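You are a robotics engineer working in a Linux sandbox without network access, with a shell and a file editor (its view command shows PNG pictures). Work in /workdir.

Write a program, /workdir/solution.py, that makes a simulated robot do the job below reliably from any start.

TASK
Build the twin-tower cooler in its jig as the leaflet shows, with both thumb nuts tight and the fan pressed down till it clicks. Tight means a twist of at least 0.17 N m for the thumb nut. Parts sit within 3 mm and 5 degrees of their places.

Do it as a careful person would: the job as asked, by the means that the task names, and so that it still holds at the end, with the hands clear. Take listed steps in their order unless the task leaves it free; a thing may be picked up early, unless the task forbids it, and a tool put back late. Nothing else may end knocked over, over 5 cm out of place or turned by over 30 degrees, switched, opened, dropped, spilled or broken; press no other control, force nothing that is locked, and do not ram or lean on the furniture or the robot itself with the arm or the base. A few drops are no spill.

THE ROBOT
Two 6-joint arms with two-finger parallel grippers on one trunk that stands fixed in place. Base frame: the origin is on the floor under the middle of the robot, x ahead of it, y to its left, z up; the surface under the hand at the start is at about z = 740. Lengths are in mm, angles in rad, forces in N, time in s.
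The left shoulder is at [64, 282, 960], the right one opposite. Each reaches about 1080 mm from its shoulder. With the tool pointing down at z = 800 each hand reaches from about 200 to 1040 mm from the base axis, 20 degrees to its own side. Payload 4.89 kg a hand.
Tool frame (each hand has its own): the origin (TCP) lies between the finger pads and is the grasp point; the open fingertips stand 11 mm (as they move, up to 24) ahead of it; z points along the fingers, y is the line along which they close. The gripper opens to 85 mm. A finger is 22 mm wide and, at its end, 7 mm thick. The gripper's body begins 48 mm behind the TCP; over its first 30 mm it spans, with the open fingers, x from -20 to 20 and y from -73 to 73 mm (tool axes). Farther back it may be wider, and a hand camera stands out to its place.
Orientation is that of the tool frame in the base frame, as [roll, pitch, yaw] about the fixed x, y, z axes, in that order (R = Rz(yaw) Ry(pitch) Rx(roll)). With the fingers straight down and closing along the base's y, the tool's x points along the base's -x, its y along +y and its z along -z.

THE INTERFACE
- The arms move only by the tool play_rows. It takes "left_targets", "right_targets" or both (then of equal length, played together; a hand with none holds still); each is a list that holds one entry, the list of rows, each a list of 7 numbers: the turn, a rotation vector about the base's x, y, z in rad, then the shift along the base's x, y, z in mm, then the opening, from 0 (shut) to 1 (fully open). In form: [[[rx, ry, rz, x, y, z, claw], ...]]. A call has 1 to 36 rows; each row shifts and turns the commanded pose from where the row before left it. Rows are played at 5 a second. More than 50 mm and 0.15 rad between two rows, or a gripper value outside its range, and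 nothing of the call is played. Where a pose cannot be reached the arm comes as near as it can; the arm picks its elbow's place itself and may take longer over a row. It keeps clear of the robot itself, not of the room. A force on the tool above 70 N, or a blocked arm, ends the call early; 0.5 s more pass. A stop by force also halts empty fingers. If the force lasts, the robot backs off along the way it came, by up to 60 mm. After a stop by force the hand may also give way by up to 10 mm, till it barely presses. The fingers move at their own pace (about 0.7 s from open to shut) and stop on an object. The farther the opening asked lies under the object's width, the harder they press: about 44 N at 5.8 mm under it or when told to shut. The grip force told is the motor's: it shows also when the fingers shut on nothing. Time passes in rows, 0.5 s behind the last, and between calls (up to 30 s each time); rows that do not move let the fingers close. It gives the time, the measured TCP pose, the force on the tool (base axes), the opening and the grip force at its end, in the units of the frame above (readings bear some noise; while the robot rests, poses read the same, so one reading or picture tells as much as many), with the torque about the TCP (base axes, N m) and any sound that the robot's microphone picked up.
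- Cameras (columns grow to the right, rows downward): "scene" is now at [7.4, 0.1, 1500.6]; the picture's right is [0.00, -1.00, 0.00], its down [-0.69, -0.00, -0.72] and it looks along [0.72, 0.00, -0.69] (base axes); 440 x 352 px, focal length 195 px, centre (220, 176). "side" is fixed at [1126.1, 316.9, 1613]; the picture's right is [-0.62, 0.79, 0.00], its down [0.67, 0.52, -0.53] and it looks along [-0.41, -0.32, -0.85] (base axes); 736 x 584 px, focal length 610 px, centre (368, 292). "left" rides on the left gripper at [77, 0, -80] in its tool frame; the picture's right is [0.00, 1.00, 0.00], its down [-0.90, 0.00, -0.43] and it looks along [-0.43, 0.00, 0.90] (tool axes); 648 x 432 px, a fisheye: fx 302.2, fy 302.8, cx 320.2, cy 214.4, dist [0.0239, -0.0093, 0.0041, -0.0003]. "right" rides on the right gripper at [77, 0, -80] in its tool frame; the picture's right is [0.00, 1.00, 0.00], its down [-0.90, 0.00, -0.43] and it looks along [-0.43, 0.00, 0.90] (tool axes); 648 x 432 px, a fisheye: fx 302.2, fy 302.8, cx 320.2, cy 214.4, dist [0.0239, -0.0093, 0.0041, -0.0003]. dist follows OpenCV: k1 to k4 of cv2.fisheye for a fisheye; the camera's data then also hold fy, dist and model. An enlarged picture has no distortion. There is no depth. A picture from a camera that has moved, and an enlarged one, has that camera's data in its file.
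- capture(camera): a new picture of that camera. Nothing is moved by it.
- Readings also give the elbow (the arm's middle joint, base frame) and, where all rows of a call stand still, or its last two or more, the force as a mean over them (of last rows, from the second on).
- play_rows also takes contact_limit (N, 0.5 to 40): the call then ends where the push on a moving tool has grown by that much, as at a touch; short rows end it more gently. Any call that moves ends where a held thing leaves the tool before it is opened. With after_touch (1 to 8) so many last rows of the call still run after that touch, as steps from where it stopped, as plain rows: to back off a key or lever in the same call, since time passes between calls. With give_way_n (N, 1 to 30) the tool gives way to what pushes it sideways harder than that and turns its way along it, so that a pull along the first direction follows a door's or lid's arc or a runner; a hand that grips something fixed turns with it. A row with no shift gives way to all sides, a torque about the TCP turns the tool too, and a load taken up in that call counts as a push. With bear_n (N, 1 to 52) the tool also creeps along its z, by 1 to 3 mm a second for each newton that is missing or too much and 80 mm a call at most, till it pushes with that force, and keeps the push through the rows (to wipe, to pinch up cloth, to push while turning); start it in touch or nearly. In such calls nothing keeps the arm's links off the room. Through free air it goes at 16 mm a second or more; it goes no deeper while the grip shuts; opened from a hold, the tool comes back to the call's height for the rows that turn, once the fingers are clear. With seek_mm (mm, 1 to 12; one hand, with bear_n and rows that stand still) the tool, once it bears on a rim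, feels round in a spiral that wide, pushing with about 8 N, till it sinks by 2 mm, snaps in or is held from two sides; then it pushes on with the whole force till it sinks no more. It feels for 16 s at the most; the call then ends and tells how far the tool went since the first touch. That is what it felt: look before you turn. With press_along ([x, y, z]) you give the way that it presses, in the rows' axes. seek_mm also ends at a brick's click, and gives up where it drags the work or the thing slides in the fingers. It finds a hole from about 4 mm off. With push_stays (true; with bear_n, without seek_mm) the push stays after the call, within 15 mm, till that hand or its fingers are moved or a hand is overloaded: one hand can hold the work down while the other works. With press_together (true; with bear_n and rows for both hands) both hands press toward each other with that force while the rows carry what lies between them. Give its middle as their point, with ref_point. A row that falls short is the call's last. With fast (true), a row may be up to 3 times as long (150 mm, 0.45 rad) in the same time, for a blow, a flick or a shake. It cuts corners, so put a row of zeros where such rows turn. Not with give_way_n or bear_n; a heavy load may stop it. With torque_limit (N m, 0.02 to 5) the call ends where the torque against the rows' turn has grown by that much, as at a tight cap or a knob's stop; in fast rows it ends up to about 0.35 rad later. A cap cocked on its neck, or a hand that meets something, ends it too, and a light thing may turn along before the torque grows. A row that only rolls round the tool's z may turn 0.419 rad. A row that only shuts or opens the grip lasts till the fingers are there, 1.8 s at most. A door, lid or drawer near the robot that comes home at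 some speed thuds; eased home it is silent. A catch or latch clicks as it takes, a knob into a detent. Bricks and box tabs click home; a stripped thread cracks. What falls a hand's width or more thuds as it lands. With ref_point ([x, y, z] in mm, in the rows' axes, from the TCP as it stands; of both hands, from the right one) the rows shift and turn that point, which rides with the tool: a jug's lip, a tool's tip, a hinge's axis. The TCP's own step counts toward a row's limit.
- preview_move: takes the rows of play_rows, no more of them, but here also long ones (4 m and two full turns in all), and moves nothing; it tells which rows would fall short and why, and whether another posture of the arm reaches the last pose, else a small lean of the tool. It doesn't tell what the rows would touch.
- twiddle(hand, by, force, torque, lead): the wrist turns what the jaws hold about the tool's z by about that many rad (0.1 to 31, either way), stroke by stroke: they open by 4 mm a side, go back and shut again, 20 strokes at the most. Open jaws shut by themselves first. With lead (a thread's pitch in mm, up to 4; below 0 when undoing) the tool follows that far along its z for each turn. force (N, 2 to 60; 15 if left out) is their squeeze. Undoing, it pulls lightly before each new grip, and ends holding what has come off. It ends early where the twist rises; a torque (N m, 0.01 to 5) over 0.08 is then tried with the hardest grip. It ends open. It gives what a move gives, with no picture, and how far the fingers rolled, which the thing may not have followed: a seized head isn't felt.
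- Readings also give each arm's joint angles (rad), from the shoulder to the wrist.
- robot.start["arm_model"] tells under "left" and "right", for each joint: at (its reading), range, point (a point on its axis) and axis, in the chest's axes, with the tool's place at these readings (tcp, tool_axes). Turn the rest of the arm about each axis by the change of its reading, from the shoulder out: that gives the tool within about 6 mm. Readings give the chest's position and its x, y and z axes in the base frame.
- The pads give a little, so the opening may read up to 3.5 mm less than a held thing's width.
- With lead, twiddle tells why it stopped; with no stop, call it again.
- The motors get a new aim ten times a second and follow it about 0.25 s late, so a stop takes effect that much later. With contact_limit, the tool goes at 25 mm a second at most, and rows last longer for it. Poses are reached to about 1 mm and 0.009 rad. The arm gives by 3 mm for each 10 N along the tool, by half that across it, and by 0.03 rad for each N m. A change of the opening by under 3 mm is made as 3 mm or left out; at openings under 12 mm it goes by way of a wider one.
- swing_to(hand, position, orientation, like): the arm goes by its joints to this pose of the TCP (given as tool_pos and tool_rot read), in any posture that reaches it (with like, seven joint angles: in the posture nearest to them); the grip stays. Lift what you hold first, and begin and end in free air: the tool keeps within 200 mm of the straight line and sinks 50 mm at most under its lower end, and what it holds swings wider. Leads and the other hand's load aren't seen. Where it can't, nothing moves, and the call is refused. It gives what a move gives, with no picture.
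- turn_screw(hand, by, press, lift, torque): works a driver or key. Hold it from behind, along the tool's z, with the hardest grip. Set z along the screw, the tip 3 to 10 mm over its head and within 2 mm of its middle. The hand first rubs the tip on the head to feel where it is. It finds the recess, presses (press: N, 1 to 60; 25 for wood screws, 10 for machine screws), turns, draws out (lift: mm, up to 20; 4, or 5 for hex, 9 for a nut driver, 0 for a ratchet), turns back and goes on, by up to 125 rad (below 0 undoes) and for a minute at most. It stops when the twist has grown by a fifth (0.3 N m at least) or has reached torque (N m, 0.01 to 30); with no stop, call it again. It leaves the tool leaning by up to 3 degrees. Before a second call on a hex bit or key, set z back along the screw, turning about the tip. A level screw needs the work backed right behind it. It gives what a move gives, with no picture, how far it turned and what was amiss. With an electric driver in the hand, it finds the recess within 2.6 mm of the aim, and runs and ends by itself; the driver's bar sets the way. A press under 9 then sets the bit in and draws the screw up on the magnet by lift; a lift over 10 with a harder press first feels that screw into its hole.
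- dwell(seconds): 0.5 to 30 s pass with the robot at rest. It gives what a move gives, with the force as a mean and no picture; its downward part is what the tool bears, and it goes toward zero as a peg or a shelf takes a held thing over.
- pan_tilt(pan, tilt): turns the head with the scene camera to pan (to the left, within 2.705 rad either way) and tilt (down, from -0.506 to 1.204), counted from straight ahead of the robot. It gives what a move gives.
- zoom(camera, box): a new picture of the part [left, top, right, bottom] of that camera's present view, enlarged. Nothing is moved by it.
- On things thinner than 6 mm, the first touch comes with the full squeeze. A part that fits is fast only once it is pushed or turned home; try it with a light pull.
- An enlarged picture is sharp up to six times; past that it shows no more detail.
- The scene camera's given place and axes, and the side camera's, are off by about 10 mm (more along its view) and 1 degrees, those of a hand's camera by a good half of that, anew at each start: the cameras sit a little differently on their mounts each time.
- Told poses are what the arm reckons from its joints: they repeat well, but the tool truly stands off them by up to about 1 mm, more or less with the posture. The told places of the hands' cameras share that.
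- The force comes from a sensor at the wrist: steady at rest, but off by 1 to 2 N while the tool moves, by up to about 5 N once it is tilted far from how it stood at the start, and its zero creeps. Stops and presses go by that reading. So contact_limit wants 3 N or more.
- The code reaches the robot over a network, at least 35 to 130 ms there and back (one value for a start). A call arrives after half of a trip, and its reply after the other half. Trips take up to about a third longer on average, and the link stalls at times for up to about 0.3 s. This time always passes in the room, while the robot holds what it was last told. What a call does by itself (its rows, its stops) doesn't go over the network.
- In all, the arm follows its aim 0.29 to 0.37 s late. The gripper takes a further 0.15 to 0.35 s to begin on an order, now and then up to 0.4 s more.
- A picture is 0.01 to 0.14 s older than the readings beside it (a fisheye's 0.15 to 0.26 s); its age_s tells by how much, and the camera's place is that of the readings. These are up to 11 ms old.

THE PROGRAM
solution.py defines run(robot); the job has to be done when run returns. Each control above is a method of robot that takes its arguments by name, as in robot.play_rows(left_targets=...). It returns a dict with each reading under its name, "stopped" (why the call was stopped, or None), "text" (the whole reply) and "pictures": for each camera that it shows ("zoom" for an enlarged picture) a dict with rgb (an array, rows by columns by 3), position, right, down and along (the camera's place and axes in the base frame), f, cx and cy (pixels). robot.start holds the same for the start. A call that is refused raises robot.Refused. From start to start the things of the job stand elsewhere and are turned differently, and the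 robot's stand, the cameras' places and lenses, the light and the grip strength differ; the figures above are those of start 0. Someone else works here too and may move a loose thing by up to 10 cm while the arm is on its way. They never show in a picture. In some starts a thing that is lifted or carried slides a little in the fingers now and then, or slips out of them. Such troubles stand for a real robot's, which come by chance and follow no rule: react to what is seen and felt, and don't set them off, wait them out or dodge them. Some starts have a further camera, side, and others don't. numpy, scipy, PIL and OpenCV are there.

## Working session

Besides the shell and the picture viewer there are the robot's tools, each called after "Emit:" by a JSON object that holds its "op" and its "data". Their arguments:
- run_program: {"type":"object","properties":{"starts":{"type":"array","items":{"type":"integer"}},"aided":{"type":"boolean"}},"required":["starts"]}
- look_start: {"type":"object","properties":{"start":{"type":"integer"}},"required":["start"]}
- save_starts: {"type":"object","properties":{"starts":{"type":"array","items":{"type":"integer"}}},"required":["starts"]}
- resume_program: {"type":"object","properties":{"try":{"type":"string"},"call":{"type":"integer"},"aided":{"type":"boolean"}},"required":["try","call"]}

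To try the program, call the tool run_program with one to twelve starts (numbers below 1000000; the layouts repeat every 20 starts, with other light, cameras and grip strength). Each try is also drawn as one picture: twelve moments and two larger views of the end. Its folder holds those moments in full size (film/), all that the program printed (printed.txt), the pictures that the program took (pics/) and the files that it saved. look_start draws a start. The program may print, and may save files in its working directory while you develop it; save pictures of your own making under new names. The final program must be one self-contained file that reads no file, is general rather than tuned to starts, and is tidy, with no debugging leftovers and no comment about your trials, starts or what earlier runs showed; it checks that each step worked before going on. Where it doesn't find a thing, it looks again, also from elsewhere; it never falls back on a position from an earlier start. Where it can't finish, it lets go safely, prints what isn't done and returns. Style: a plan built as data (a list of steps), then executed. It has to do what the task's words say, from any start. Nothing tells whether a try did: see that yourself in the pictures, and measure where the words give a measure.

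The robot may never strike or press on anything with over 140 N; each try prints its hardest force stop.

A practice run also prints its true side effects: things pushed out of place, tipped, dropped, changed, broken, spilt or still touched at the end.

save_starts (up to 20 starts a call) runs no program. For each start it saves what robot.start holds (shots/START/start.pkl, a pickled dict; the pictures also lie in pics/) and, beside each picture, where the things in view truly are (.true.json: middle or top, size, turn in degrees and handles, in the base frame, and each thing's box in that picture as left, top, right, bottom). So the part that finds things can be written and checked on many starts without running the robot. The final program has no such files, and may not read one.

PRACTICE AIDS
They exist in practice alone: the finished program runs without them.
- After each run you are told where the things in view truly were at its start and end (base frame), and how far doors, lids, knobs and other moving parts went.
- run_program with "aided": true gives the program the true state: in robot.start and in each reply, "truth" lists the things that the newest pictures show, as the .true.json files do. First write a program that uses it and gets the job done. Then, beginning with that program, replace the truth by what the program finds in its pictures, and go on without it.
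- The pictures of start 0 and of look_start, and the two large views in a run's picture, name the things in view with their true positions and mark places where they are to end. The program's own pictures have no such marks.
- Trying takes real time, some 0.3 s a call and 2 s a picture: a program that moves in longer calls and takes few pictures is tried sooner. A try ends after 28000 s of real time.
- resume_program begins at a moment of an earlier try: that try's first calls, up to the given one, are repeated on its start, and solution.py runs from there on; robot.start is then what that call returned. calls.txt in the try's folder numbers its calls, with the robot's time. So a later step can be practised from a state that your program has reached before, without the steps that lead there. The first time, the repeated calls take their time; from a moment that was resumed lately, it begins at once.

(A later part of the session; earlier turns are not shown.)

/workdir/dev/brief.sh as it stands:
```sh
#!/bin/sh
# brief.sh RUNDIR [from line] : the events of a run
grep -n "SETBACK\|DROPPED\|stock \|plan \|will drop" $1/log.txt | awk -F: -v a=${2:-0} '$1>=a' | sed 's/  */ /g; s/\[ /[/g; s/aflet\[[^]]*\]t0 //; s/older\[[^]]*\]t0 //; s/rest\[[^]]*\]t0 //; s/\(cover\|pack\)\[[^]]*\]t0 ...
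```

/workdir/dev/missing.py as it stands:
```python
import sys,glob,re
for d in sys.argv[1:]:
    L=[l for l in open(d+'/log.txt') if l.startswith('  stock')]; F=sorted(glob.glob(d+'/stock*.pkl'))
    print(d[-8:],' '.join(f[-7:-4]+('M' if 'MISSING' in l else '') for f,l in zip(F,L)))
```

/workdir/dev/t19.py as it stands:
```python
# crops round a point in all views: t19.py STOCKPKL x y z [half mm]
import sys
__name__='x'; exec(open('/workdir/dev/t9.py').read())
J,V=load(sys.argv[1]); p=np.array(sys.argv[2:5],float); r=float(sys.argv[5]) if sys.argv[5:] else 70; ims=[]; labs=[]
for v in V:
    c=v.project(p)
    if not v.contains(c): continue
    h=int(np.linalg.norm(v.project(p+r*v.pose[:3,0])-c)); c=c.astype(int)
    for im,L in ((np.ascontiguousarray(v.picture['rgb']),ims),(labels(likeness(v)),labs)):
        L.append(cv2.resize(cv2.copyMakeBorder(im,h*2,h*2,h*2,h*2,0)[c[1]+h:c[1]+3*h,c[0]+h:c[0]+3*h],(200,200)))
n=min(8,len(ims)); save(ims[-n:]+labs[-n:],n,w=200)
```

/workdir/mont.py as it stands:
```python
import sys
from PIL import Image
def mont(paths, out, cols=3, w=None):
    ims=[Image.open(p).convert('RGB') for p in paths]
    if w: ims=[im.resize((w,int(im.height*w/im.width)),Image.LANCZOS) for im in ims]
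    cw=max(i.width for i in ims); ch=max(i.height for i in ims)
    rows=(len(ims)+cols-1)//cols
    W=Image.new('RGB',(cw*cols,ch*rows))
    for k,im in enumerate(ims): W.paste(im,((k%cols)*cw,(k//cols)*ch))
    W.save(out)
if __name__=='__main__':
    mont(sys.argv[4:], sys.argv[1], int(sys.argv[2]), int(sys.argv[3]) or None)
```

View /workdir/m.png

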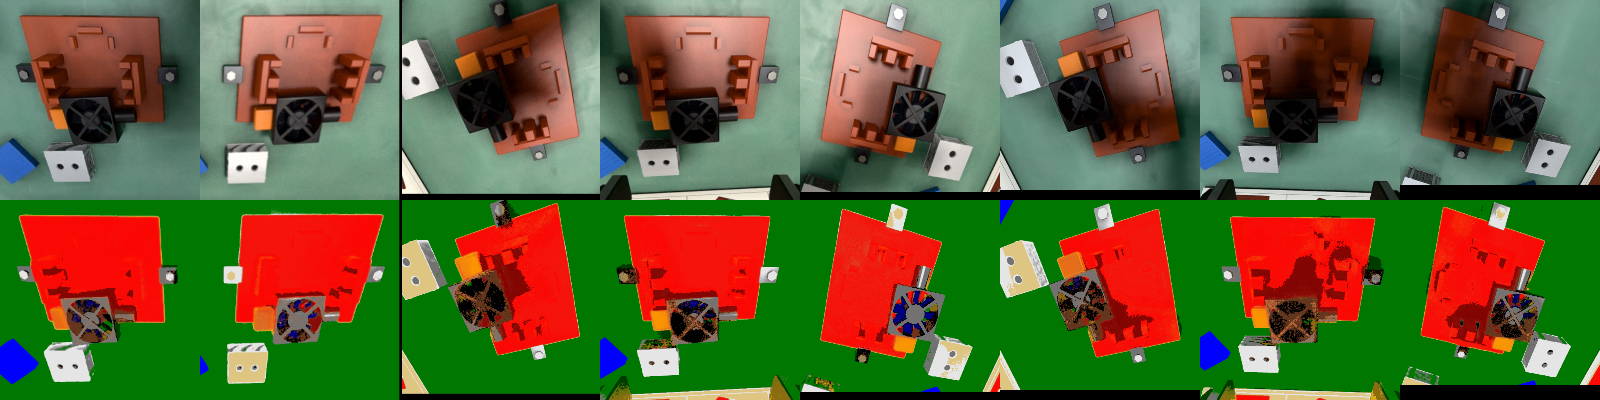

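Emit:
{"op": "run_program", "data": {"starts": [202,206,209,210,211,214,215,217,223,239]}}

```text
start 202: the program ran to its end; ended at 1745 s after 604 calls; force stops 1, the hardest at 74 N; side effects: none; picture: runs/020_start202/film.png
truly, at the start (base frame, mm): grooved base middle [534.0, 60.0, 754.0], turned 79.0 degrees; clamp block middle [530.0, 204.0, 750.0], turned 115.0 degrees; u-shaped heat pipe middle [675.0, 387.0, 801.0], turned -87.0 degrees; u-shaped heat pipe middle [741.0, 391.0, 801.0], turned -87.0 degrees; fin pack middle [751.0, -113.0, 755.0], turned -42.0 degrees; fin pack middle [696.0, 7.0, 755.0], turned -59.0 degrees; fin pack middle [654.0, -280.0, 755.0], turned 173.0 degrees; fin pack middle [576.0, -195.0, 755.0], turned -21.0 degrees; tower cover middle [583.0, -33.0, 747.0], turned 54.0 degrees; tower cover middle [495.0, -163.0, 747.0], turned -178.0 degrees; thumb nut middle [505.0, -2.0, 751.0], turned 14.0 degrees; thumb nut middle [770.0, 270.0, 751.0], turned 168.0 degrees; tower fan middle [574.0, 362.0, 775.0], turned 12.0 degrees; pipe holder middle [719.0, 389.0, 760.0], turned -87.0 degrees; fan rest middle [540.0, 359.0, 753.0], turned -54.0 degrees
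truly, at the end (base frame, mm): grooved base middle [680.0, 150.0, 764.0], turned 90.0 degrees; clamp block middle [681.0, 150.0, 770.0], turned 91.0 degrees; u-shaped heat pipe middle [691.0, 150.0, 809.0], turned -90.0 degrees; u-shaped heat pipe middle [669.0, 150.0, 809.0], turned 90.0 degrees; fin pack middle [681.0, 104.0, 839.0], turned 90.0 degrees; fin pack middle [681.0, 195.0, 809.0], turned -90.0 degrees; fin pack middle [681.0, 196.0, 839.0], turned 90.0 degrees; fin pack middle [681.0, 104.0, 809.0], turned -90.0 degrees; tower cover middle [680.0, 196.0, 861.0], turned 90.0 degrees; tower cover middle [680.0, 104.0, 861.0], turned -90.0 degrees; thumb nut middle [713.0, 150.0, 781.0], turned 91.0 degrees; thumb nut middle [647.0, 149.0, 781.0], turned -91.0 degrees; tower fan middle [681.0, 150.0, 823.0], turned -90.0 degrees; fan rest middle [540.0, 359.0, 753.0], turned -54.0 degrees
Setback: test drop
Setback: test drop
Setback: test drop
Setback: the right arm did not get there (stopped in row 7 (right hand): the held thing left the tool; the commanded pose is now the measured one)
Setback: the fin pack can be neither gripped nor pushed
Setback: the right arm did not get there (stopped in row 5 (right hand): the force on the tool passed its limit at 74 N (the readings are from after the stop); the commanded pose is now the measured one)
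Setback: test drop
The cooler is built.

start 206: the program ran to its end; ended at 1594 s after 578 calls; force stops 0; side effects: none; picture: runs/020_start206/film.png
truly, at the start (base frame, mm): grooved base middle [637.0, 84.0, 754.0], turned -81.0 degrees; clamp block middle [570.0, -99.0, 750.0], turned 127.0 degrees; u-shaped heat pipe middle [791.0, 259.0, 801.0], turned -87.0 degrees; u-shaped heat pipe middle [857.0, 262.0, 801.0], turned -87.0 degrees; fin pack middle [794.0, -169.0, 755.0], turned 127.0 degrees; fin pack middle [665.0, -289.0, 755.0], turned -123.0 degrees; fin pack middle [685.0, -139.0, 755.0], turned 27.0 degrees; fin pack middle [862.0, -343.0, 755.0], turned 145.0 degrees; tower cover middle [624.0, -6.0, 747.0], turned -122.0 degrees; tower cover middle [576.0, -202.0, 747.0], turned -59.0 degrees; thumb nut middle [869.0, -91.0, 751.0], turned -149.0 degrees; thumb nut middle [587.0, -381.0, 751.0], turned -100.0 degrees; tower fan middle [708.0, 159.0, 768.0], turned -92.0 degrees; fan rest middle [673.0, 218.0, 753.0], turned -92.0 degrees; pipe holder middle [836.0, 261.0, 760.0], turned -87.0 degrees
truly, at the end (base frame, mm): grooved base middle [780.0, 0.0, 764.0], turned -89.0 degrees; clamp block middle [779.0, -1.0, 770.0], turned 90.0 degrees; u-shaped heat pipe middle [791.0, 0.0, 809.0], turned 90.0 degrees; u-shaped heat pipe middle [769.0, 0.0, 809.0], turned -90.0 degrees; fin pack middle [780.0, -46.0, 809.0], turned 90.0 degrees; fin pack middle [781.0, 46.0, 839.0], turned 90.0 degrees; fin pack middle [780.0, 46.0, 809.0], turned 90.0 degrees; fin pack middle [781.0, -46.0, 839.0], turned 90.0 degrees; tower cover middle [780.0, 46.0, 861.0], turned -90.0 degrees; tower cover middle [781.0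, -46.0, 861.0], turned -90.0 degrees; thumb nut middle [747.0, 0.0, 781.0], turned 65.0 degrees; thumb nut middle [813.0, 0.0, 781.0], turned -27.0 degrees; tower fan middle [779.0, -1.0, 823.0], turned -90.0 degrees
Setback: test drop
Setback: test drop
Setback: test drop
Setback: the right arm did not get there (stopped in row 8 (right hand): the held thing left the tool; the commanded pose is now the measured one)
Setback: test drop
Setback: test drop
The cooler is built.

start 209: the program ran to its end; ended at 2141 s after 758 calls; force stops 0; side effects: none; picture: runs/020_start209/film.png
truly, at the start (base frame, mm): grooved base middle [571.0, 126.0, 754.0], turned 91.0 degrees; clamp block middle [634.0, -58.0, 750.0], turned -180.0 degrees; u-shaped heat pipe middle [740.0, 275.0, 801.0], turned -116.0 degrees; u-shaped heat pipe middle [799.0, 246.0, 801.0], turned -116.0 degrees; fin pack middle [619.0, -179.0, 755.0], turned -148.0 degrees; fin pack middle [568.0, -272.0, 755.0], turned -168.0 degrees; fin pack middle [833.0, -115.0, 755.0], turned -51.0 degrees; fin pack middle [714.0, -211.0, 755.0], turned 104.0 degrees; tower cover middle [800.0, -303.0, 747.0], turned -146.0 degrees; tower cover middle [656.0, -316.0, 747.0], turned -162.0 degrees; thumb nut middle [758.0, -142.0, 751.0], turned -119.0 degrees; thumb nut middle [560.0, -59.0, 751.0], turned 83.0 degrees; tower fan middle [784.0, 99.0, 765.0], turned 90.0 degrees; fan rest middle [610.0, 215.0, 753.0], turned -90.0 degrees; pipe holder middle [780.0, 256.0, 760.0], turned -116.0 degrees
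truly, at the end (base frame, mm): grooved base middle [730.0, 0.0, 764.0], turned -90.0 degrees; clamp block middle [730.0, 0.0, 770.0], turned -90.0 degrees; u-shaped heat pipe middle [740.0, 0.0, 809.0], turned -90.0 degrees; u-shaped heat pipe middle [718.0, 0.0, 809.0], turned 90.0 degrees; fin pack middle [620.0, -180.0, 755.0], turned -149.0 degrees; fin pack middle [568.0, -272.0, 755.0], turned -168.0 degrees; fin pack middle [736.0, 12.0, 798.0], turned -93.0 degrees; fin pack middle [714.0, -211.0, 755.0], turned 104.0 degrees; tower cover middle [800.0, -303.0, 747.0], turned -146.0 degrees; tower cover middle [656.0, -316.0, 747.0], turned -162.0 degrees; thumb nut middle [763.0, 0.0, 781.0], turned -51.0 degrees; thumb nut middle [697.0, 0.0, 781.0], turned 154.0 degrees; tower fan middle [549.0, 27.0, 759.0], turned 179.0 degrees
Setback: test drop
Setback: test drop
Setback: test drop
Setback: test drop
Setback: the right arm did not get there (stopped in row 3 (right hand): the held thing left the tool; the commanded pose is now the measured one)
Setback: the fin pack does not go in
Setback: the left arm did not get there (None)
Setback: the fin pack does not go in
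Setback: the fin pack does not go in
Not done: mount fin pack, mount tower cover, mount fan, press fan

start 210: the program ran to its end; ended at 1621 s after 589 calls; force stops 0; side effects: none; picture: runs/020_start210/film.png
truly, at the start (base frame, mm): grooved base middle [497.0, 218.0, 754.0], turned -73.0 degrees; clamp block middle [582.0, 179.0, 750.0], turned 0.0 degrees; u-shaped heat pipe middle [675.0, 332.0, 801.0], turned -77.0 degrees; u-shaped heat pipe middle [740.0, 347.0, 801.0], turned -77.0 degrees; fin pack middle [541.0, 78.0, 755.0], turned 115.0 degrees; fin pack middle [556.0, -127.0, 755.0], turned 11.0 degrees; fin pack middle [769.0, -31.0, 755.0], turned -3.0 degrees; fin pack middle [608.0, -223.0, 755.0], turned -137.0 degrees; tower cover middle [614.0, -34.0, 747.0], turned -175.0 degrees; tower cover middle [507.0, -251.0, 747.0], turned -128.0 degrees; thumb nut middle [799.0, 81.0, 751.0], turned 138.0 degrees; thumb nut middle [711.0, -106.0, 751.0], turned 69.0 degrees; tower fan middle [519.0, 330.0, 767.0], turned -176.0 degrees; pipe holder middle [719.0, 342.0, 760.0], turned -77.0 degrees; fan rest middle [584.0, 324.0, 753.0], turned -92.0 degrees
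truly, at the end (base frame, mm): grooved base middle [680.0, 100.0, 764.0], turned -90.0 degrees; clamp block middle [680.0, 100.0, 770.0], turned 90.0 degrees; u-shaped heat pipe middle [691.0, 100.0, 809.0], turned -90.0 degrees; u-shaped heat pipe middle [669.0, 100.0, 809.0], turned 90.0 degrees; fin pack middle [680.0, 146.0, 809.0], turned 90.0 degrees; fin pack middle [680.0, 146.0, 839.0], turned 90.0 degrees; fin pack middle [681.0, 54.0, 809.0], turned -90.0 degrees; fin pack middle [680.0, 53.0, 839.0], turned -90.0 degrees; tower cover middle [679.0, 146.0, 861.0], turned 90.0 degrees; tower cover middle [681.0, 54.0, 861.0], turned -89.0 degrees; thumb nut middle [647.0, 99.0, 781.0], turned -140.0 degrees; thumb nut middle [713.0, 100.0, 781.0], turned 153.0 degrees; tower fan middle [680.0, 100.0, 823.0], turned 90.0 degrees; fan rest middle [584.0, 324.0, 753.0], turned -92.0 degrees
Setback: test drop
Setback: the fingers missed the clamp block
Setback: test drop
Setback: test drop
Setback: test drop
The cooler is built.

start 211: the program ran to its end; ended at 1628 s after 576 calls; force stops 0; side effects: none; picture: runs/020_start211/film.png
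truly, at the start (base frame, mm): grooved base middle [570.0, 170.0, 754.0], turned -164.0 degrees; clamp block middle [536.0, 70.0, 750.0], turned -93.0 degrees; u-shaped heat pipe middle [710.0, 281.0, 801.0], turned -81.0 degrees; u-shaped heat pipe middle [775.0, 290.0, 801.0], turned -81.0 degrees; fin pack middle [552.0, -55.0, 755.0], turned -138.0 degrees; fin pack middle [666.0, -355.0, 755.0], turned 7.0 degrees; fin pack middle [685.0, -104.0, 755.0], turned -16.0 degrees; fin pack middle [755.0, -301.0, 755.0], turned -155.0 degrees; tower cover middle [591.0, -239.0, 747.0], turned 67.0 degrees; tower cover middle [464.0, -109.0, 747.0], turned 153.0 degrees; thumb nut middle [763.0, -105.0, 751.0], turned 22.0 degrees; thumb nut middle [640.0, 191.0, 751.0], turned -145.0 degrees; tower fan middle [503.0, 300.0, 775.0], turned 38.0 degrees; fan rest middle [479.0, 272.0, 753.0], turned -86.0 degrees; pipe holder middle [754.0, 287.0, 760.0], turned -81.0 degrees
truly, at the end (base frame, mm): grooved base middle [680.0, 50.0, 764.0], turned -89.0 degrees; clamp block middle [680.0, 50.0, 770.0], turned -90.0 degrees; u-shaped heat pipe middle [669.0, 50.0, 809.0], turned 90.0 degrees; u-shaped heat pipe middle [691.0, 50.0, 809.0], turned -90.0 degrees; fin pack middle [680.0, 96.0, 809.0], turned -90.0 degrees; fin pack middle [680.0, 4.0, 839.0], turned 91.0 degrees; fin pack middle [680.0, 3.0, 809.0], turned -90.0 degrees; fin pack middle [680.0, 96.0, 839.0], turned -90.0 degrees; tower cover middle [679.0, 3.0, 861.0], turned 91.0 degrees; tower cover middle [680.0, 96.0, 861.0], turned 90.0 degrees; thumb nut middle [713.0, 50.0, 781.0], turned 97.0 degrees; thumb nut middle [647.0, 50.0, 781.0], turned -48.0 degrees; tower fan middle [680.0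, 50.0, 823.0], turned 90.0 degrees; fan rest middle [480.0, 272.0, 753.0], turned -86.0 degrees
Setback: test drop
Setback: the heat pipe slipped out of the fingers
Setback: no heat pipe is to be seen
Setback: no heat pipe is to be seen
Setback: test drop
The cooler is built.

start 214: the program ran to its end; ended at 1414 s after 483 calls; force stops 0; side effects: none; picture: runs/020_start214/film.png
truly, at the start (base frame, mm): grooved base middle [465.0, 189.0, 754.0], turned -14.0 degrees; clamp block middle [585.0, 166.0, 750.0], turned -104.0 degrees; u-shaped heat pipe middle [670.0, 245.0, 801.0], turned -84.0 degrees; u-shaped heat pipe middle [736.0, 252.0, 801.0], turned -84.0 degrees; fin pack middle [759.0, -77.0, 755.0], turned -154.0 degrees; fin pack middle [505.0, -159.0, 755.0], turned -174.0 degrees; fin pack middle [501.0, -1.0, 755.0], turned -43.0 degrees; fin pack middle [715.0, -218.0, 755.0], turned -56.0 degrees; tower cover middle [644.0, -108.0, 747.0], turned -5.0 degrees; tower cover middle [485.0, -323.0, 747.0], turned -106.0 degrees; thumb nut middle [569.0, -63.0, 751.0], turned -75.0 degrees; thumb nut middle [599.0, -230.0, 751.0], turned -35.0 degrees; tower fan middle [488.0, 90.0, 759.0], turned -63.0 degrees; fan rest middle [560.0, 265.0, 753.0], turned -90.0 degrees; pipe holder middle [715.0, 250.0, 760.0], turned -84.0 degrees
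truly, at the end (base frame, mm): grooved base middle [680.0, 50.0, 764.0], turned -89.0 degrees; clamp block middle [680.0, 49.0, 770.0], turned -89.0 degrees; u-shaped heat pipe middle [691.0, 50.0, 809.0], turned -90.0 degrees; u-shaped heat pipe middle [669.0, 50.0, 809.0], turned 90.0 degrees; fin pack middle [681.0, 96.0, 809.0], turned -90.0 degrees; fin pack middle [680.0, 95.0, 839.0], turned -90.0 degrees; fin pack middle [680.0, 4.0, 809.0], turned -90.0 degrees; fin pack middle [680.0, 4.0, 839.0], turned -90.0 degrees; tower cover middle [680.0, 95.0, 861.0], turned -90.0 degrees; tower cover middle [681.0, 4.0, 861.0], turned -90.0 degrees; thumb nut middle [647.0, 50.0, 781.0], turned 4.0 degrees; thumb nut middle [713.0, 50.0, 781.0], turned 41.0 degrees; tower fan middle [680.0, 49.0, 823.0], turned -90.0 degrees
Setback: test drop
Setback: the left arm did not get there (stopped in row 5 (left hand): the held thing left the tool; the commanded pose is now the measured one)
Setback: test drop
Setback: test drop
The cooler is built.

start 215: the program ran to its end; ended at 1861 s after 645 calls; force stops 0; side effects: tow pipe0 was dropped, not set down; tow nut1 was dropped, not set down; tow fan was dropped, not set down; picture: runs/020_start215/film.png
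truly, at the start (base frame, mm): grooved base middle [581.0, 256.0, 754.0], turned 76.0 degrees; clamp block middle [533.0, 104.0, 750.0], turned 107.0 degrees; u-shaped heat pipe middle [683.0, 350.0, 801.0], turned -85.0 degrees; u-shaped heat pipe middle [748.0, 355.0, 801.0], turned -85.0 degrees; fin pack middle [560.0, -134.0, 755.0], turned 138.0 degrees; fin pack middle [685.0, -222.0, 755.0], turned 6.0 degrees; fin pack middle [786.0, -56.0, 755.0], turned -28.0 degrees; fin pack middle [604.0, -318.0, 755.0], turned 149.0 degrees; tower cover middle [881.0, -206.0, 747.0], turned 141.0 degrees; tower cover middle [653.0, -77.0, 747.0], turned 123.0 degrees; thumb nut middle [639.0, 187.0, 751.0], turned 2.0 degrees; thumb nut middle [796.0, -216.0, 751.0], turned 62.0 degrees; tower fan middle [518.0, 358.0, 759.0], turned 173.0 degrees; fan rest middle [601.0, 385.0, 753.0], turned -66.0 degrees; pipe holder middle [727.0, 354.0, 760.0], turned -85.0 degrees
truly, at the end (base frame, mm): grooved base middle [730.0, 100.0, 764.0], turned 90.0 degrees; clamp block middle [730.0, 99.0, 770.0], turned 90.0 degrees; u-shaped heat pipe middle [719.0, 99.0, 809.0], turned -90.0 degrees; u-shaped heat pipe middle [741.0, 99.0, 809.0], turned -90.0 degrees; fin pack middle [731.0, 54.0, 809.0], turned 90.0 degrees; fin pack middle [731.0, 145.0, 839.0], turned 90.0 degrees; fin pack middle [731.0, 145.0, 809.0], turned -90.0 degrees; fin pack middle [731.0, 53.0, 839.0], turned 90.0 degrees; tower cover middle [730.0, 53.0, 861.0], turned 90.0 degrees; tower cover middle [731.0, 145.0, 861.0], turned 90.0 degrees; thumb nut middle [697.0, 99.0, 781.0], turned 81.0 degrees; thumb nut middle [763.0, 100.0, 781.0], turned 105.0 degrees; tower fan middle [730.0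, 99.0, 823.0], turned -90.0 degrees; fan rest middle [601.0, 385.0, 753.0], turned -66.0 degrees
Setback: test drop
Setback: test drop
Setback: test drop
Setback: test drop
Setback: the fingers missed the thumb nut
Setback: test drop
Setback: test drop
Setback: test drop
The cooler is built.

start 217: the program ran to its end; ended at 1322 s after 472 calls; force stops 0; side effects: none; picture: runs/020_start217/film.png
truly, at the start (base frame, mm): grooved base middle [608.0, 182.0, 754.0], turned 93.0 degrees; clamp block middle [517.0, -69.0, 750.0], turned 114.0 degrees; u-shaped heat pipe middle [670.0, 295.0, 801.0], turned -96.0 degrees; u-shaped heat pipe middle [735.0, 288.0, 801.0], turned -96.0 degrees; fin pack middle [764.0, -81.0, 755.0], turned -135.0 degrees; fin pack middle [650.0, -133.0, 755.0], turned -76.0 degrees; fin pack middle [878.0, -233.0, 755.0], turned -73.0 degrees; fin pack middle [788.0, -309.0, 755.0], turned 33.0 degrees; tower cover middle [525.0, -209.0, 747.0], turned 1.0 degrees; tower cover middle [636.0, -367.0, 747.0], turned -30.0 degrees; thumb nut middle [789.0, 66.0, 751.0], turned -84.0 degrees; thumb nut middle [688.0, -216.0, 751.0], turned -18.0 degrees; tower fan middle [630.0, -45.0, 766.0], turned -90.0 degrees; pipe holder middle [714.0, 290.0, 760.0], turned -96.0 degrees; fan rest middle [560.0, 265.0, 753.0], turned -90.0 degrees; cooler leaflet middle [976.0, 58.0, 873.0], turned -81.0 degrees
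truly, at the end (base frame, mm): grooved base middle [680.0, 50.0, 764.0], turned 91.0 degrees; clamp block middle [679.0, 50.0, 770.0], turned -90.0 degrees; u-shaped heat pipe middle [669.0, 50.0, 809.0], turned -90.0 degrees; u-shaped heat pipe middle [691.0, 50.0, 809.0], turned -90.0 degrees; fin pack middle [680.0, 96.0, 809.0], turned 90.0 degrees; fin pack middle [680.0, 4.0, 809.0], turned -90.0 degrees; fin pack middle [680.0, 96.0, 839.0], turned -90.0 degrees; fin pack middle [680.0, 4.0, 839.0], turned 91.0 degrees; tower cover middle [679.0, 96.0, 861.0], turned 90.0 degrees; tower cover middle [680.0, 3.0, 861.0], turned -90.0 degrees; thumb nut middle [647.0, 49.0, 781.0], turned 26.0 degrees; thumb nut middle [713.0, 50.0, 781.0], turned 52.0 degrees; tower fan middle [679.0, 50.0, 823.0], turned -90.0 degrees
Setback: test drop
Setback: test drop
Setback: the right arm did not get there (stopped in row 5 (right hand): the held thing left the tool; the commanded pose is now the measured one)
Setback: test drop
The cooler is built.

start 223: the program ran to its end; ended at 1672 s after 588 calls; force stops 0; side effects: none; picture: runs/020_start223/film.png
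truly, at the start (base frame, mm): grooved base middle [645.0, 172.0, 754.0], turned -62.0 degrees; clamp block middle [647.0, 32.0, 750.0], turned -133.0 degrees; u-shaped heat pipe middle [765.0, 325.0, 801.0], turned -54.0 degrees; u-shaped heat pipe middle [818.0, 364.0, 801.0], turned -54.0 degrees; fin pack middle [756.0, -48.0, 755.0], turned -3.0 degrees; fin pack middle [783.0, -282.0, 755.0], turned 37.0 degrees; fin pack middle [872.0, -15.0, 755.0], turned 38.0 degrees; fin pack middle [865.0, -160.0, 755.0], turned -7.0 degrees; tower cover middle [621.0, -96.0, 747.0], turned 99.0 degrees; tower cover middle [706.0, -304.0, 747.0], turned -1.0 degrees; thumb nut middle [588.0, 295.0, 751.0], turned -156.0 degrees; thumb nut middle [679.0, 106.0, 751.0], turned -177.0 degrees; tower fan middle [914.0, 72.0, 759.0], turned 52.0 degrees; fan rest middle [660.0, 315.0, 753.0], turned -90.0 degrees; pipe holder middle [801.0, 351.0, 760.0], turned -54.0 degrees
truly, at the end (base frame, mm): grooved base middle [780.0, 100.0, 764.0], turned -89.0 degrees; clamp block middle [780.0, 100.0, 770.0], turned -90.0 degrees; u-shaped heat pipe middle [791.0, 100.0, 809.0], turned -90.0 degrees; u-shaped heat pipe middle [769.0, 99.0, 809.0], turned -90.0 degrees; fin pack middle [781.0, 54.0, 809.0], turned 90.0 degrees; fin pack middle [781.0, 54.0, 839.0], turned 90.0 degrees; fin pack middle [781.0, 146.0, 809.0], turned 90.0 degrees; fin pack middle [780.0, 146.0, 839.0], turned -90.0 degrees; tower cover middle [780.0, 146.0, 861.0], turned 90.0 degrees; tower cover middle [781.0, 53.0, 861.0], turned -90.0 degrees; thumb nut middle [813.0, 100.0, 781.0], turned -74.0 degrees; thumb nut middle [747.0, 99.0, 781.0], turned -61.0 degrees; tower fan middle [780.0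, 100.0, 823.0], turned 90.0 degrees
Setback: test drop
Setback: test drop
Setback: test drop
Setback: test drop
Setback: test drop
Setback: test drop
The cooler is built.

start 239: the program ran to its end; ended at 1464 s after 510 calls; force stops 0; side effects: tow pack3 was dropped, not set down; tow nut1 was dropped, not set down; tow pipe0 was dropped, not set down; picture: runs/020_start239/film.png
truly, at the start (base frame, mm): grooved base middle [558.0, 263.0, 754.0], turned 27.0 degrees; clamp block middle [473.0, 210.0, 750.0], turned 163.0 degrees; u-shaped heat pipe middle [653.0, 415.0, 801.0], turned -103.0 degrees; u-shaped heat pipe middle [717.0, 400.0, 801.0], turned -103.0 degrees; fin pack middle [644.0, -3.0, 755.0], turned 102.0 degrees; fin pack middle [605.0, -168.0, 755.0], turned -48.0 degrees; fin pack middle [479.0, -146.0, 755.0], turned -82.0 degrees; fin pack middle [865.0, -195.0, 755.0], turned 131.0 degrees; tower cover middle [748.0, -71.0, 747.0], turned 46.0 degrees; tower cover middle [617.0, -298.0, 747.0], turned -6.0 degrees; thumb nut middle [656.0, 293.0, 751.0], turned 39.0 degrees; thumb nut middle [526.0, -55.0, 751.0], turned -25.0 degrees; tower fan middle [485.0, 86.0, 759.0], turned 175.0 degrees; pipe holder middle [696.0, 405.0, 760.0], turned -103.0 degrees; fan rest middle [560.0, 365.0, 753.0], turned -90.0 degrees
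truly, at the end (base frame, mm): grooved base middle [680.0, 150.0, 764.0], turned -89.0 degrees; clamp block middle [679.0, 150.0, 770.0], turned 90.0 degrees; u-shaped heat pipe middle [669.0, 150.0, 809.0], turned 90.0 degrees; u-shaped heat pipe middle [691.0, 150.0, 809.0], turned -90.0 degrees; fin pack middle [680.0, 196.0, 809.0], turned 90.0 degrees; fin pack middle [680.0, 104.0, 809.0], turned -90.0 degrees; fin pack middle [681.0, 196.0, 839.0], turned -90.0 degrees; fin pack middle [680.0, 104.0, 839.0], turned 90.0 degrees; tower cover middle [680.0, 196.0, 861.0], turned 90.0 degrees; tower cover middle [680.0, 104.0, 861.0], turned -90.0 degrees; thumb nut middle [647.0, 149.0, 781.0], turned 115.0 degrees; thumb nut middle [713.0, 150.0, 781.0], turned 15.0 degrees; tower fan middle [679.0, 150.0, 823.0], turned -90.0 degrees; fan rest middle [560.0, 365.0, 753.0], turned -90.0 degrees
Setback: test drop
Setback: test drop
Setback: test drop
Setback: test drop
Setback: test drop
The cooler is built.
```

```bash
cd /workdir; sh dev/brief.sh runs/020_start209 0 250 | tail -32
```

```text
225: plan heat pipe left w8 from [649 403 766] [-0 0 -51] to [635 413.3 765.4] [-0 0 -30] final=False 1.1s
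241: plan heat pipe left w8 from [548 355 763] [62 36 -107] to [700.9 -46.9 853.3] [-0 -30 -0] final=True 0.2s
252:!! DROPPED at row 2
253:!! SETBACK test drop
268: stock fan[550 26 758]t90 block[635 -59 750]t0 b nut[759 -143 751]t0 b nut[561 -60 750]t0 pipe[596 367 744]t90 DOUBTS [array([596., 367., 744])] 14s
274: stock fan[550 26 758]t90 block[635 -59 750]t0 b nut[759 -143 751]t0 b nut[561 -60 750]t0 pipe[596 367 744]t90 DOUBTS [array([596., 367., 744])] 31s
276: plan heat pipe left w8 from [607 307 766] [50 24 -120] to [697.6 45.1 848.8] [-0 -45 -0] final=True 0.4s
298: plan clamp block left w8 from [635 -59 775] [0 0 -0] to [730.5 -1 795.3] [-0 0 90] final=True 1.4s
319: plan thumb nut left w23.6 from [561 -60 773] [-0 0 1] to [697.5 -0.9 803.3] [-0 0 90] final=True 4.9s
362: plan thumb nut right w23.6 from [759 -143 773] [-0 0 11] to [763.5 -1 803.3] [-0 0 90] final=True 1.7s
424: plan fin pack right w50 from [834 -116 766] [-0 0 40] to [730.5 45 821.1] [0 0 -0] final=True 1.1s
435:!! DROPPED at row 7
436:!! SETBACK test drop
453: stock fan[550 26 758]t90 DOUBTS [array([1176., -373., 775])] MISSING 14s
471: stock fan[550 26 759]t90 DOUBTS [array([1168., -239., 771])] MISSING 20s
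475:!! SETBACK the right arm did not get there (stopped in row 3 (right hand): the held thing left the tool; the commanded pose is now the measured one)
491: stock fan[550 26 758]t90 pack[1170 180 776]t51 DOUBTS [array([1170., 180., 776])] 12s
499: stock fan[550 26 758]t90 pack[1167 174 772]t122 DOUBTS [array([1167., 174., 772])] 16s
501: plan fin pack left w50 from [620 -181 767] [0 0 -58] to [730.5 45 821.1] [0 0 -0] final=True 0.4s
553:!! SETBACK the fin pack does not go in
574: stock fan[550 26 758]t90 pack[1173 182 776]t50 DOUBTS [array([621., -180., 755]), array([1173., 182., 776])] 22s
582:!! SETBACK the left arm did not get there (None)
598: stock fan[550 26 758]t90 DOUBTS [array([732., 13., 805])] MISSING 13s
618: stock fan[550 26 759]t90 DOUBTS [array([1167., 375., 763])] MISSING 15s
624: stock fan[550 26 759]t90 pack[1171 177 774]t90 DOUBTS [array([1171., 177., 774])] 18s
629: stock fan[550 26 759]t90 pack[1168 170 771]t122 DOUBTS [array([1168., 170., 771])] 21s
631: plan fin pack left w50 from [621 -180 767] [-0 0 122] to [730.5 45 821.1] [0 0 -0] final=True 0.3s
683:!! SETBACK the fin pack does not go in
704: stock fan[550 26 758]t90 DOUBTS [array([621., -182., 755]), array([1176., -370., 764])] MISSING 14s
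725: stock fan[550 26 758]t90 pack[1161 169 770]t136 DOUBTS [array([621., -181., 755])] 25s
727: plan fin pack left w56 from [621 -181 766] [-0 0 31] to [730.5 45 819.9] [-0 0 90] final=True 0.4s
780:!! SETBACK the fin pack does not go in
```

```bash
cd /workdir; for s in 215 239; do echo == $s; grep -n "will drop\|DROPPED\|set_aside\|SETBACK the" runs/020_start$s/log.txt | cut -c1-200; done; echo == 202; grep -n "SETBACK\|set_aside" runs/020_start202/log.txt | cut -c1-160; echo == 211;  sh dev/brief.sh runs/020_start211 0 250 | head -24
```

```text
== 215
1:will drop [(0, 'grooved base'), (1, 'heat pipe'), (2, 'heat pipe'), (3, 'clamp block'), (6, 'thumb nut'), (15, 'tower cover'), (16, 'fan')]
46:!! DROPPED at row 6
112:!! DROPPED at row 7
169:!! DROPPED at row 6
225:!! DROPPED at row 7
303:!! SETBACK the fingers missed the thumb nut
338:!! DROPPED at row 6
595:!! DROPPED at row 2
669:!! DROPPED at row 6
== 239
1:will drop [(0, 'grooved base'), (2, 'heat pipe'), (6, 'thumb nut'), (13, 'fin pack'), (14, 'tower cover')]
46:!! DROPPED at row 5
125:!! DROPPED at row 5
262:!! DROPPED at row 5
439:!! DROPPED at row 6
500:!! DROPPED at row 2
== 202
47:!! SETBACK test drop
105:!! SETBACK test drop
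162:!! SETBACK test drop
384:!! SETBACK the right arm did not get there (stopped in row 7 (right hand): the held thing left the tool; the commanded pose is now the measured one)
459:> set_aside fin pack
462:!! SETBACK the fin pack can be neither gripped nor pushed
483:!! SETBACK the right arm did not get there (stopped in row 5 (right hand): the force on the tool passed its limit at 74 N (the readings are from after the s
616:!! SETBACK test drop
== 211
1:will drop [(1, 'heat pipe'), (3, 'clamp block')]
33: stock pipe[775 291 802]t1 pipe[710 281 802]t1 fan[503 300 774]t89 block[536 70 751]t0 base[570 171 755]t0 b nut[763 -104 751]t0 b nut[639 191 751]t0 DOUBTS [] 98s
35: plan grooved base left w72 from [570 171 768] [-0 0 16] to [680.1 50.1 777.7] [-0 0 90] final=True 8.1s
57: plan heat pipe left w8 from [716 235 843] [0 -0 8] to [691.1 4.1 850.1] [0 0 -0] final=True 2.0s
68:!! DROPPED at row 3
69:!! SETBACK test drop
85: stock pipe[775 291 802]t1 fan[503 300 774]t89 block[536 70 751]t0 b nut[763 -104 751]t0 b nut[640 191 751]t0 pipe[633 154 754]t89 DOUBTS [array([633., 154., 754])] 46s
91: stock pipe[775 291 802]t1 fan[503 300 775]t89 block[536 70 750]t0 b nut[640 191 751]t0 b nut[763 -104 751]t0 pipe[634 154 753]t90 DOUBTS [array([634., 154., 753])] 63s
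93: plan heat pipe left w8 from [672 186 777] [1 3 -50] to [571.6 470.7 767.4] [-4 15 30] final=False 3.1s
109: plan heat pipe left w8 from [781 245 842] [0 -1 9] to [691.1 4.1 850.1] [0 0 -0] final=True 0.7s
131: plan heat pipe left w8 from [652 414 766] [24 41 -57] to [647.2 96.1 848.8] [-0 -45 -0] final=True 0.6s
147:!! SETBACK the heat pipe slipped out of the fingers
163: stock fan[503 300 774]t89 block[536 70 751]t0 b nut[762 -104 752]t0 b nut[640 191 751]t0 DOUBTS [array([1040., 505., 743])] MISSING 35s
182: stock fan[503 300 775]t90 block[536 70 751]t0 b nut[762 -104 752]t0 b nut[640 191 751]t0 DOUBTS [array([985., -397., 743])] MISSING 30s
188: stock fan[503 300 775]t90 block[536 70 751]t0 b nut[762 -104 752]t0 b nut[640 191 751]t0 DOUBTS [array([993., 510., 744])] MISSING 42s
190:!! SETBACK no heat pipe is to be seen
207: stock fan[503 300 774]t89 block[536 70 751]t0 b nut[762 -104 752]t0 b nut[640 191 751]t0 DOUBTS [array([994., 510., 744])] MISSING 25s
226: stock fan[503 300 775]t90 block[536 70 751]t0 b nut[763 -104 752]t0 b nut[640 191 751]t0 DOUBTS [array([668., 43., 819])] MISSING 29s
228:!! SETBACK no heat pipe is to be seen
243: stock fan[503 300 773]t89 block[536 70 751]t0 b nut[763 -104 752]t0 b nut[640 191 751]t0 DOUBTS [array([1039., 504., 744])] MISSING 21s
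262: stock fan[503 300 775]t90 block[536 70 750]t0 b nut[640 191 751]t0 b nut[763 -104 752]t0 pipe[668 43 819]t27 DOUBTS [array([668., 43., 819])] 25s
264: plan heat pipe left w8 from [667 66 876] [27 -1 0] to [669.1 96.1 850.1] [0 0 -0] final=True 0.6s
286: plan clamp block left w8 from [536 70 776] [-0 0 87] to [680.1 50.1 795.3] [-0 0 90] final=True 1.7s
297:!! DROPPED at row 4
```

```bash
cd /workdir; python dev/missing.py runs/020_start2{02,09,11}; f=$(ls runs/020_start209/stock* | tail -1); python dev/t19.py $f 736 12 798 80; cp m.png m1.png; python dev/t19.py $f 1165 172 772 120; cp m.png m2.png; sed -n 380,486p runs/020_start202/log.txt | grep -v "play n\|fit " | cut -c1-330; sed -n 478,483p runs/020_start202/log.txt | cut -c1-200; python mont.py m.png 1 1600 m1.png m2.png
```

```text
start202 001 003 004 009 010 015 016 042 043 044 051 052M 053 067 068
start209 001 005 006 013 014 020 021 025 026 046M 047M 048 049 057 058M 059M 060 061 069M 070
start211 001 006 007 015M 016M 017M 018M 019M 020M 021 026 027
> insert fin pack
!! SETBACK the right arm did not get there (stopped in row 7 (right hand): the held thing left the tool; the commanded pose is now the measured one)
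> recover
> survey
> take_stock
  stock aflet[931 165 872]t0 older[719 390 760]t0  rest[540 360 751]t0 fan[574 363 774]t90 cover[ 496 -162  747]t0 cover[583 -32 748]t0  pack[ 576 -194  756]t0  pack[ 655 -279  755]t0  pack[1051  -61  840]t132 DOUBTS [array([1051.,  -61.,  840.])]  14s
> take_stock
  stock aflet[931 164 872]t0 older[719 390 760]t0  rest[540 360 751]t0 fan[574 363 774]t90 cover[ 496 -162  747]t0 cover[583 -32 748]t0  pack[ 576 -194  756]t0  pack[ 655 -279  755]t0  pack[1120  -72  769]t122 DOUBTS [array([1120.,  -72.,  769.])]  21s
> take_stock
  stock aflet[931 164 872]t0 older[719 390 760]t0  rest[540 360 751]t0 fan[574 363 774]t90 cover[ 496 -162  747]t0 cover[583 -32 748]t0  pack[ 576 -194  756]t0  pack[ 655 -279  755]t0  pack[1119  -67  770]t122 DOUBTS [array([1119.,  -67.,  770.])]  26s
> mount fin pack
  plan fin pack left w50 from [ 576. -194.  768.] [-0.  0. 69.] to [679.8 104.2 821.1] [-0.  0.  0.] final=True 0.4s
> pick fin pack
    locate pick fin pack q=0.80 [0.8, 0.8, 0.8, 0.8, 0.8, 0.8] moved [-1.1 -0.9  0.2] [0. 0. 0.] pic 45 0.1s
> insert fin pack
    locate line_up fin pack q=0.72 [0.72, 0.75, 0.75, 0.75, 0.75, 0.5] moved [ 0.3 -0.5 -0.1] [ 0.1 -0.3  0.1] pic 46 0.3s
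    locate inspect fin pack q=0.78 [0.78, 0.78, 0.78, 0.77, 0.78, 0.49] moved [ 0.5 -0.2  0.2] [-0.1 -0.3  0. ] pic 47 0.1s
> mount fin pack
  plan fin pack right w50 from [ 655. -279.  767.] [-0.  0. 83.] to [679.8 196.2 851.1] [-0.  0.  0.] final=True 0.4s
> pick fin pack
    locate pick fin pack q=0.83 [0.83, 0.83, 0.83, 0.83, 0.83, 0.83] moved [0.  0.  0.2] [ 0.   0.  -0.1] pic 48 0.3s
> insert fin pack
    locate line_up fin pack q=0.77 [0.77, 0.77, 0.77, 0.61, 0.77, 0.78] moved [ 0.4 -0.1 -0.2] [ 0.1 -0.1 -0.3] pic 49 0.2s
    locate inspect fin pack q=0.82 [0.82, 0.82, 0.82, 0.82, 0.82, 0.82] moved [0.5 0.3 0.1] [-0.   0.   0.1] pic 50 0.1s
> mount fin pack
  plan fin pack None 0.3s
  plan fin pack None 0.4s
> set_aside fin pack
  plan fin pack None 0.3s
  plan fin pack None 0.1s
!! SETBACK the fin pack can be neither gripped nor pushed
> recover
> survey
> take_stock
  stock aflet[931 164 872]t0 older[719 390 760]t0  rest[540 360 751]t0 fan[574 363 774]t90 cover[ 496 -162  747]t0 cover[583 -32 748]t0  pack[1061  -52  829]t49 DOUBTS [array([1061.,  -52.,  829.])]  12s
!! SETBACK the right arm did not get there (stopped in row 5 (right hand): the force on the tool passed its limit at 74 N (the readings are from after the stop); the commanded pose is now the measured one)
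> recover
> take_stock
  stock aflet[931 164 872]t0 older[719 390 760]t0  rest[540 360 751]t0 fan[574 363 774]t90 cover[ 496 -162  747]t0 cover[583 -32 748]t0  pack[1061  -52  829]t49 DOUBTS [array([1061.,  -52.,  829.])]  
  [1291.4] r play n=18  -> [ 971.4  -58.1 1028.4] [ -9.1 -29.3  72.5] F[ 0.  -0.5 -0.9] M0.04 w85.2 g0.0  
  [1295.4] r play n=15  -> [1012.3  -84.1 1007.4] [ 14.9 -33.7  -0.8] F[ 5.2  2.1 36. ] M-0.21 w86.0 g2.5  
  [1296.9] r play n=5  -> [1016.   -84.8  998.6] [ 15.7 -33.   -1.6] F[-0.2 -1.1 -1.3] M0.09 w85.2 g0.2 stopped in row 5 (right hand): the force on the tool passed its limit at 74 N (the reading {'sto
!! SETBACK the right arm did not get there (stopped in row 5 (right hand): the force on the tool passed its limit at 74 N (the readings are from after the stop); the commanded pose is now the measured
```

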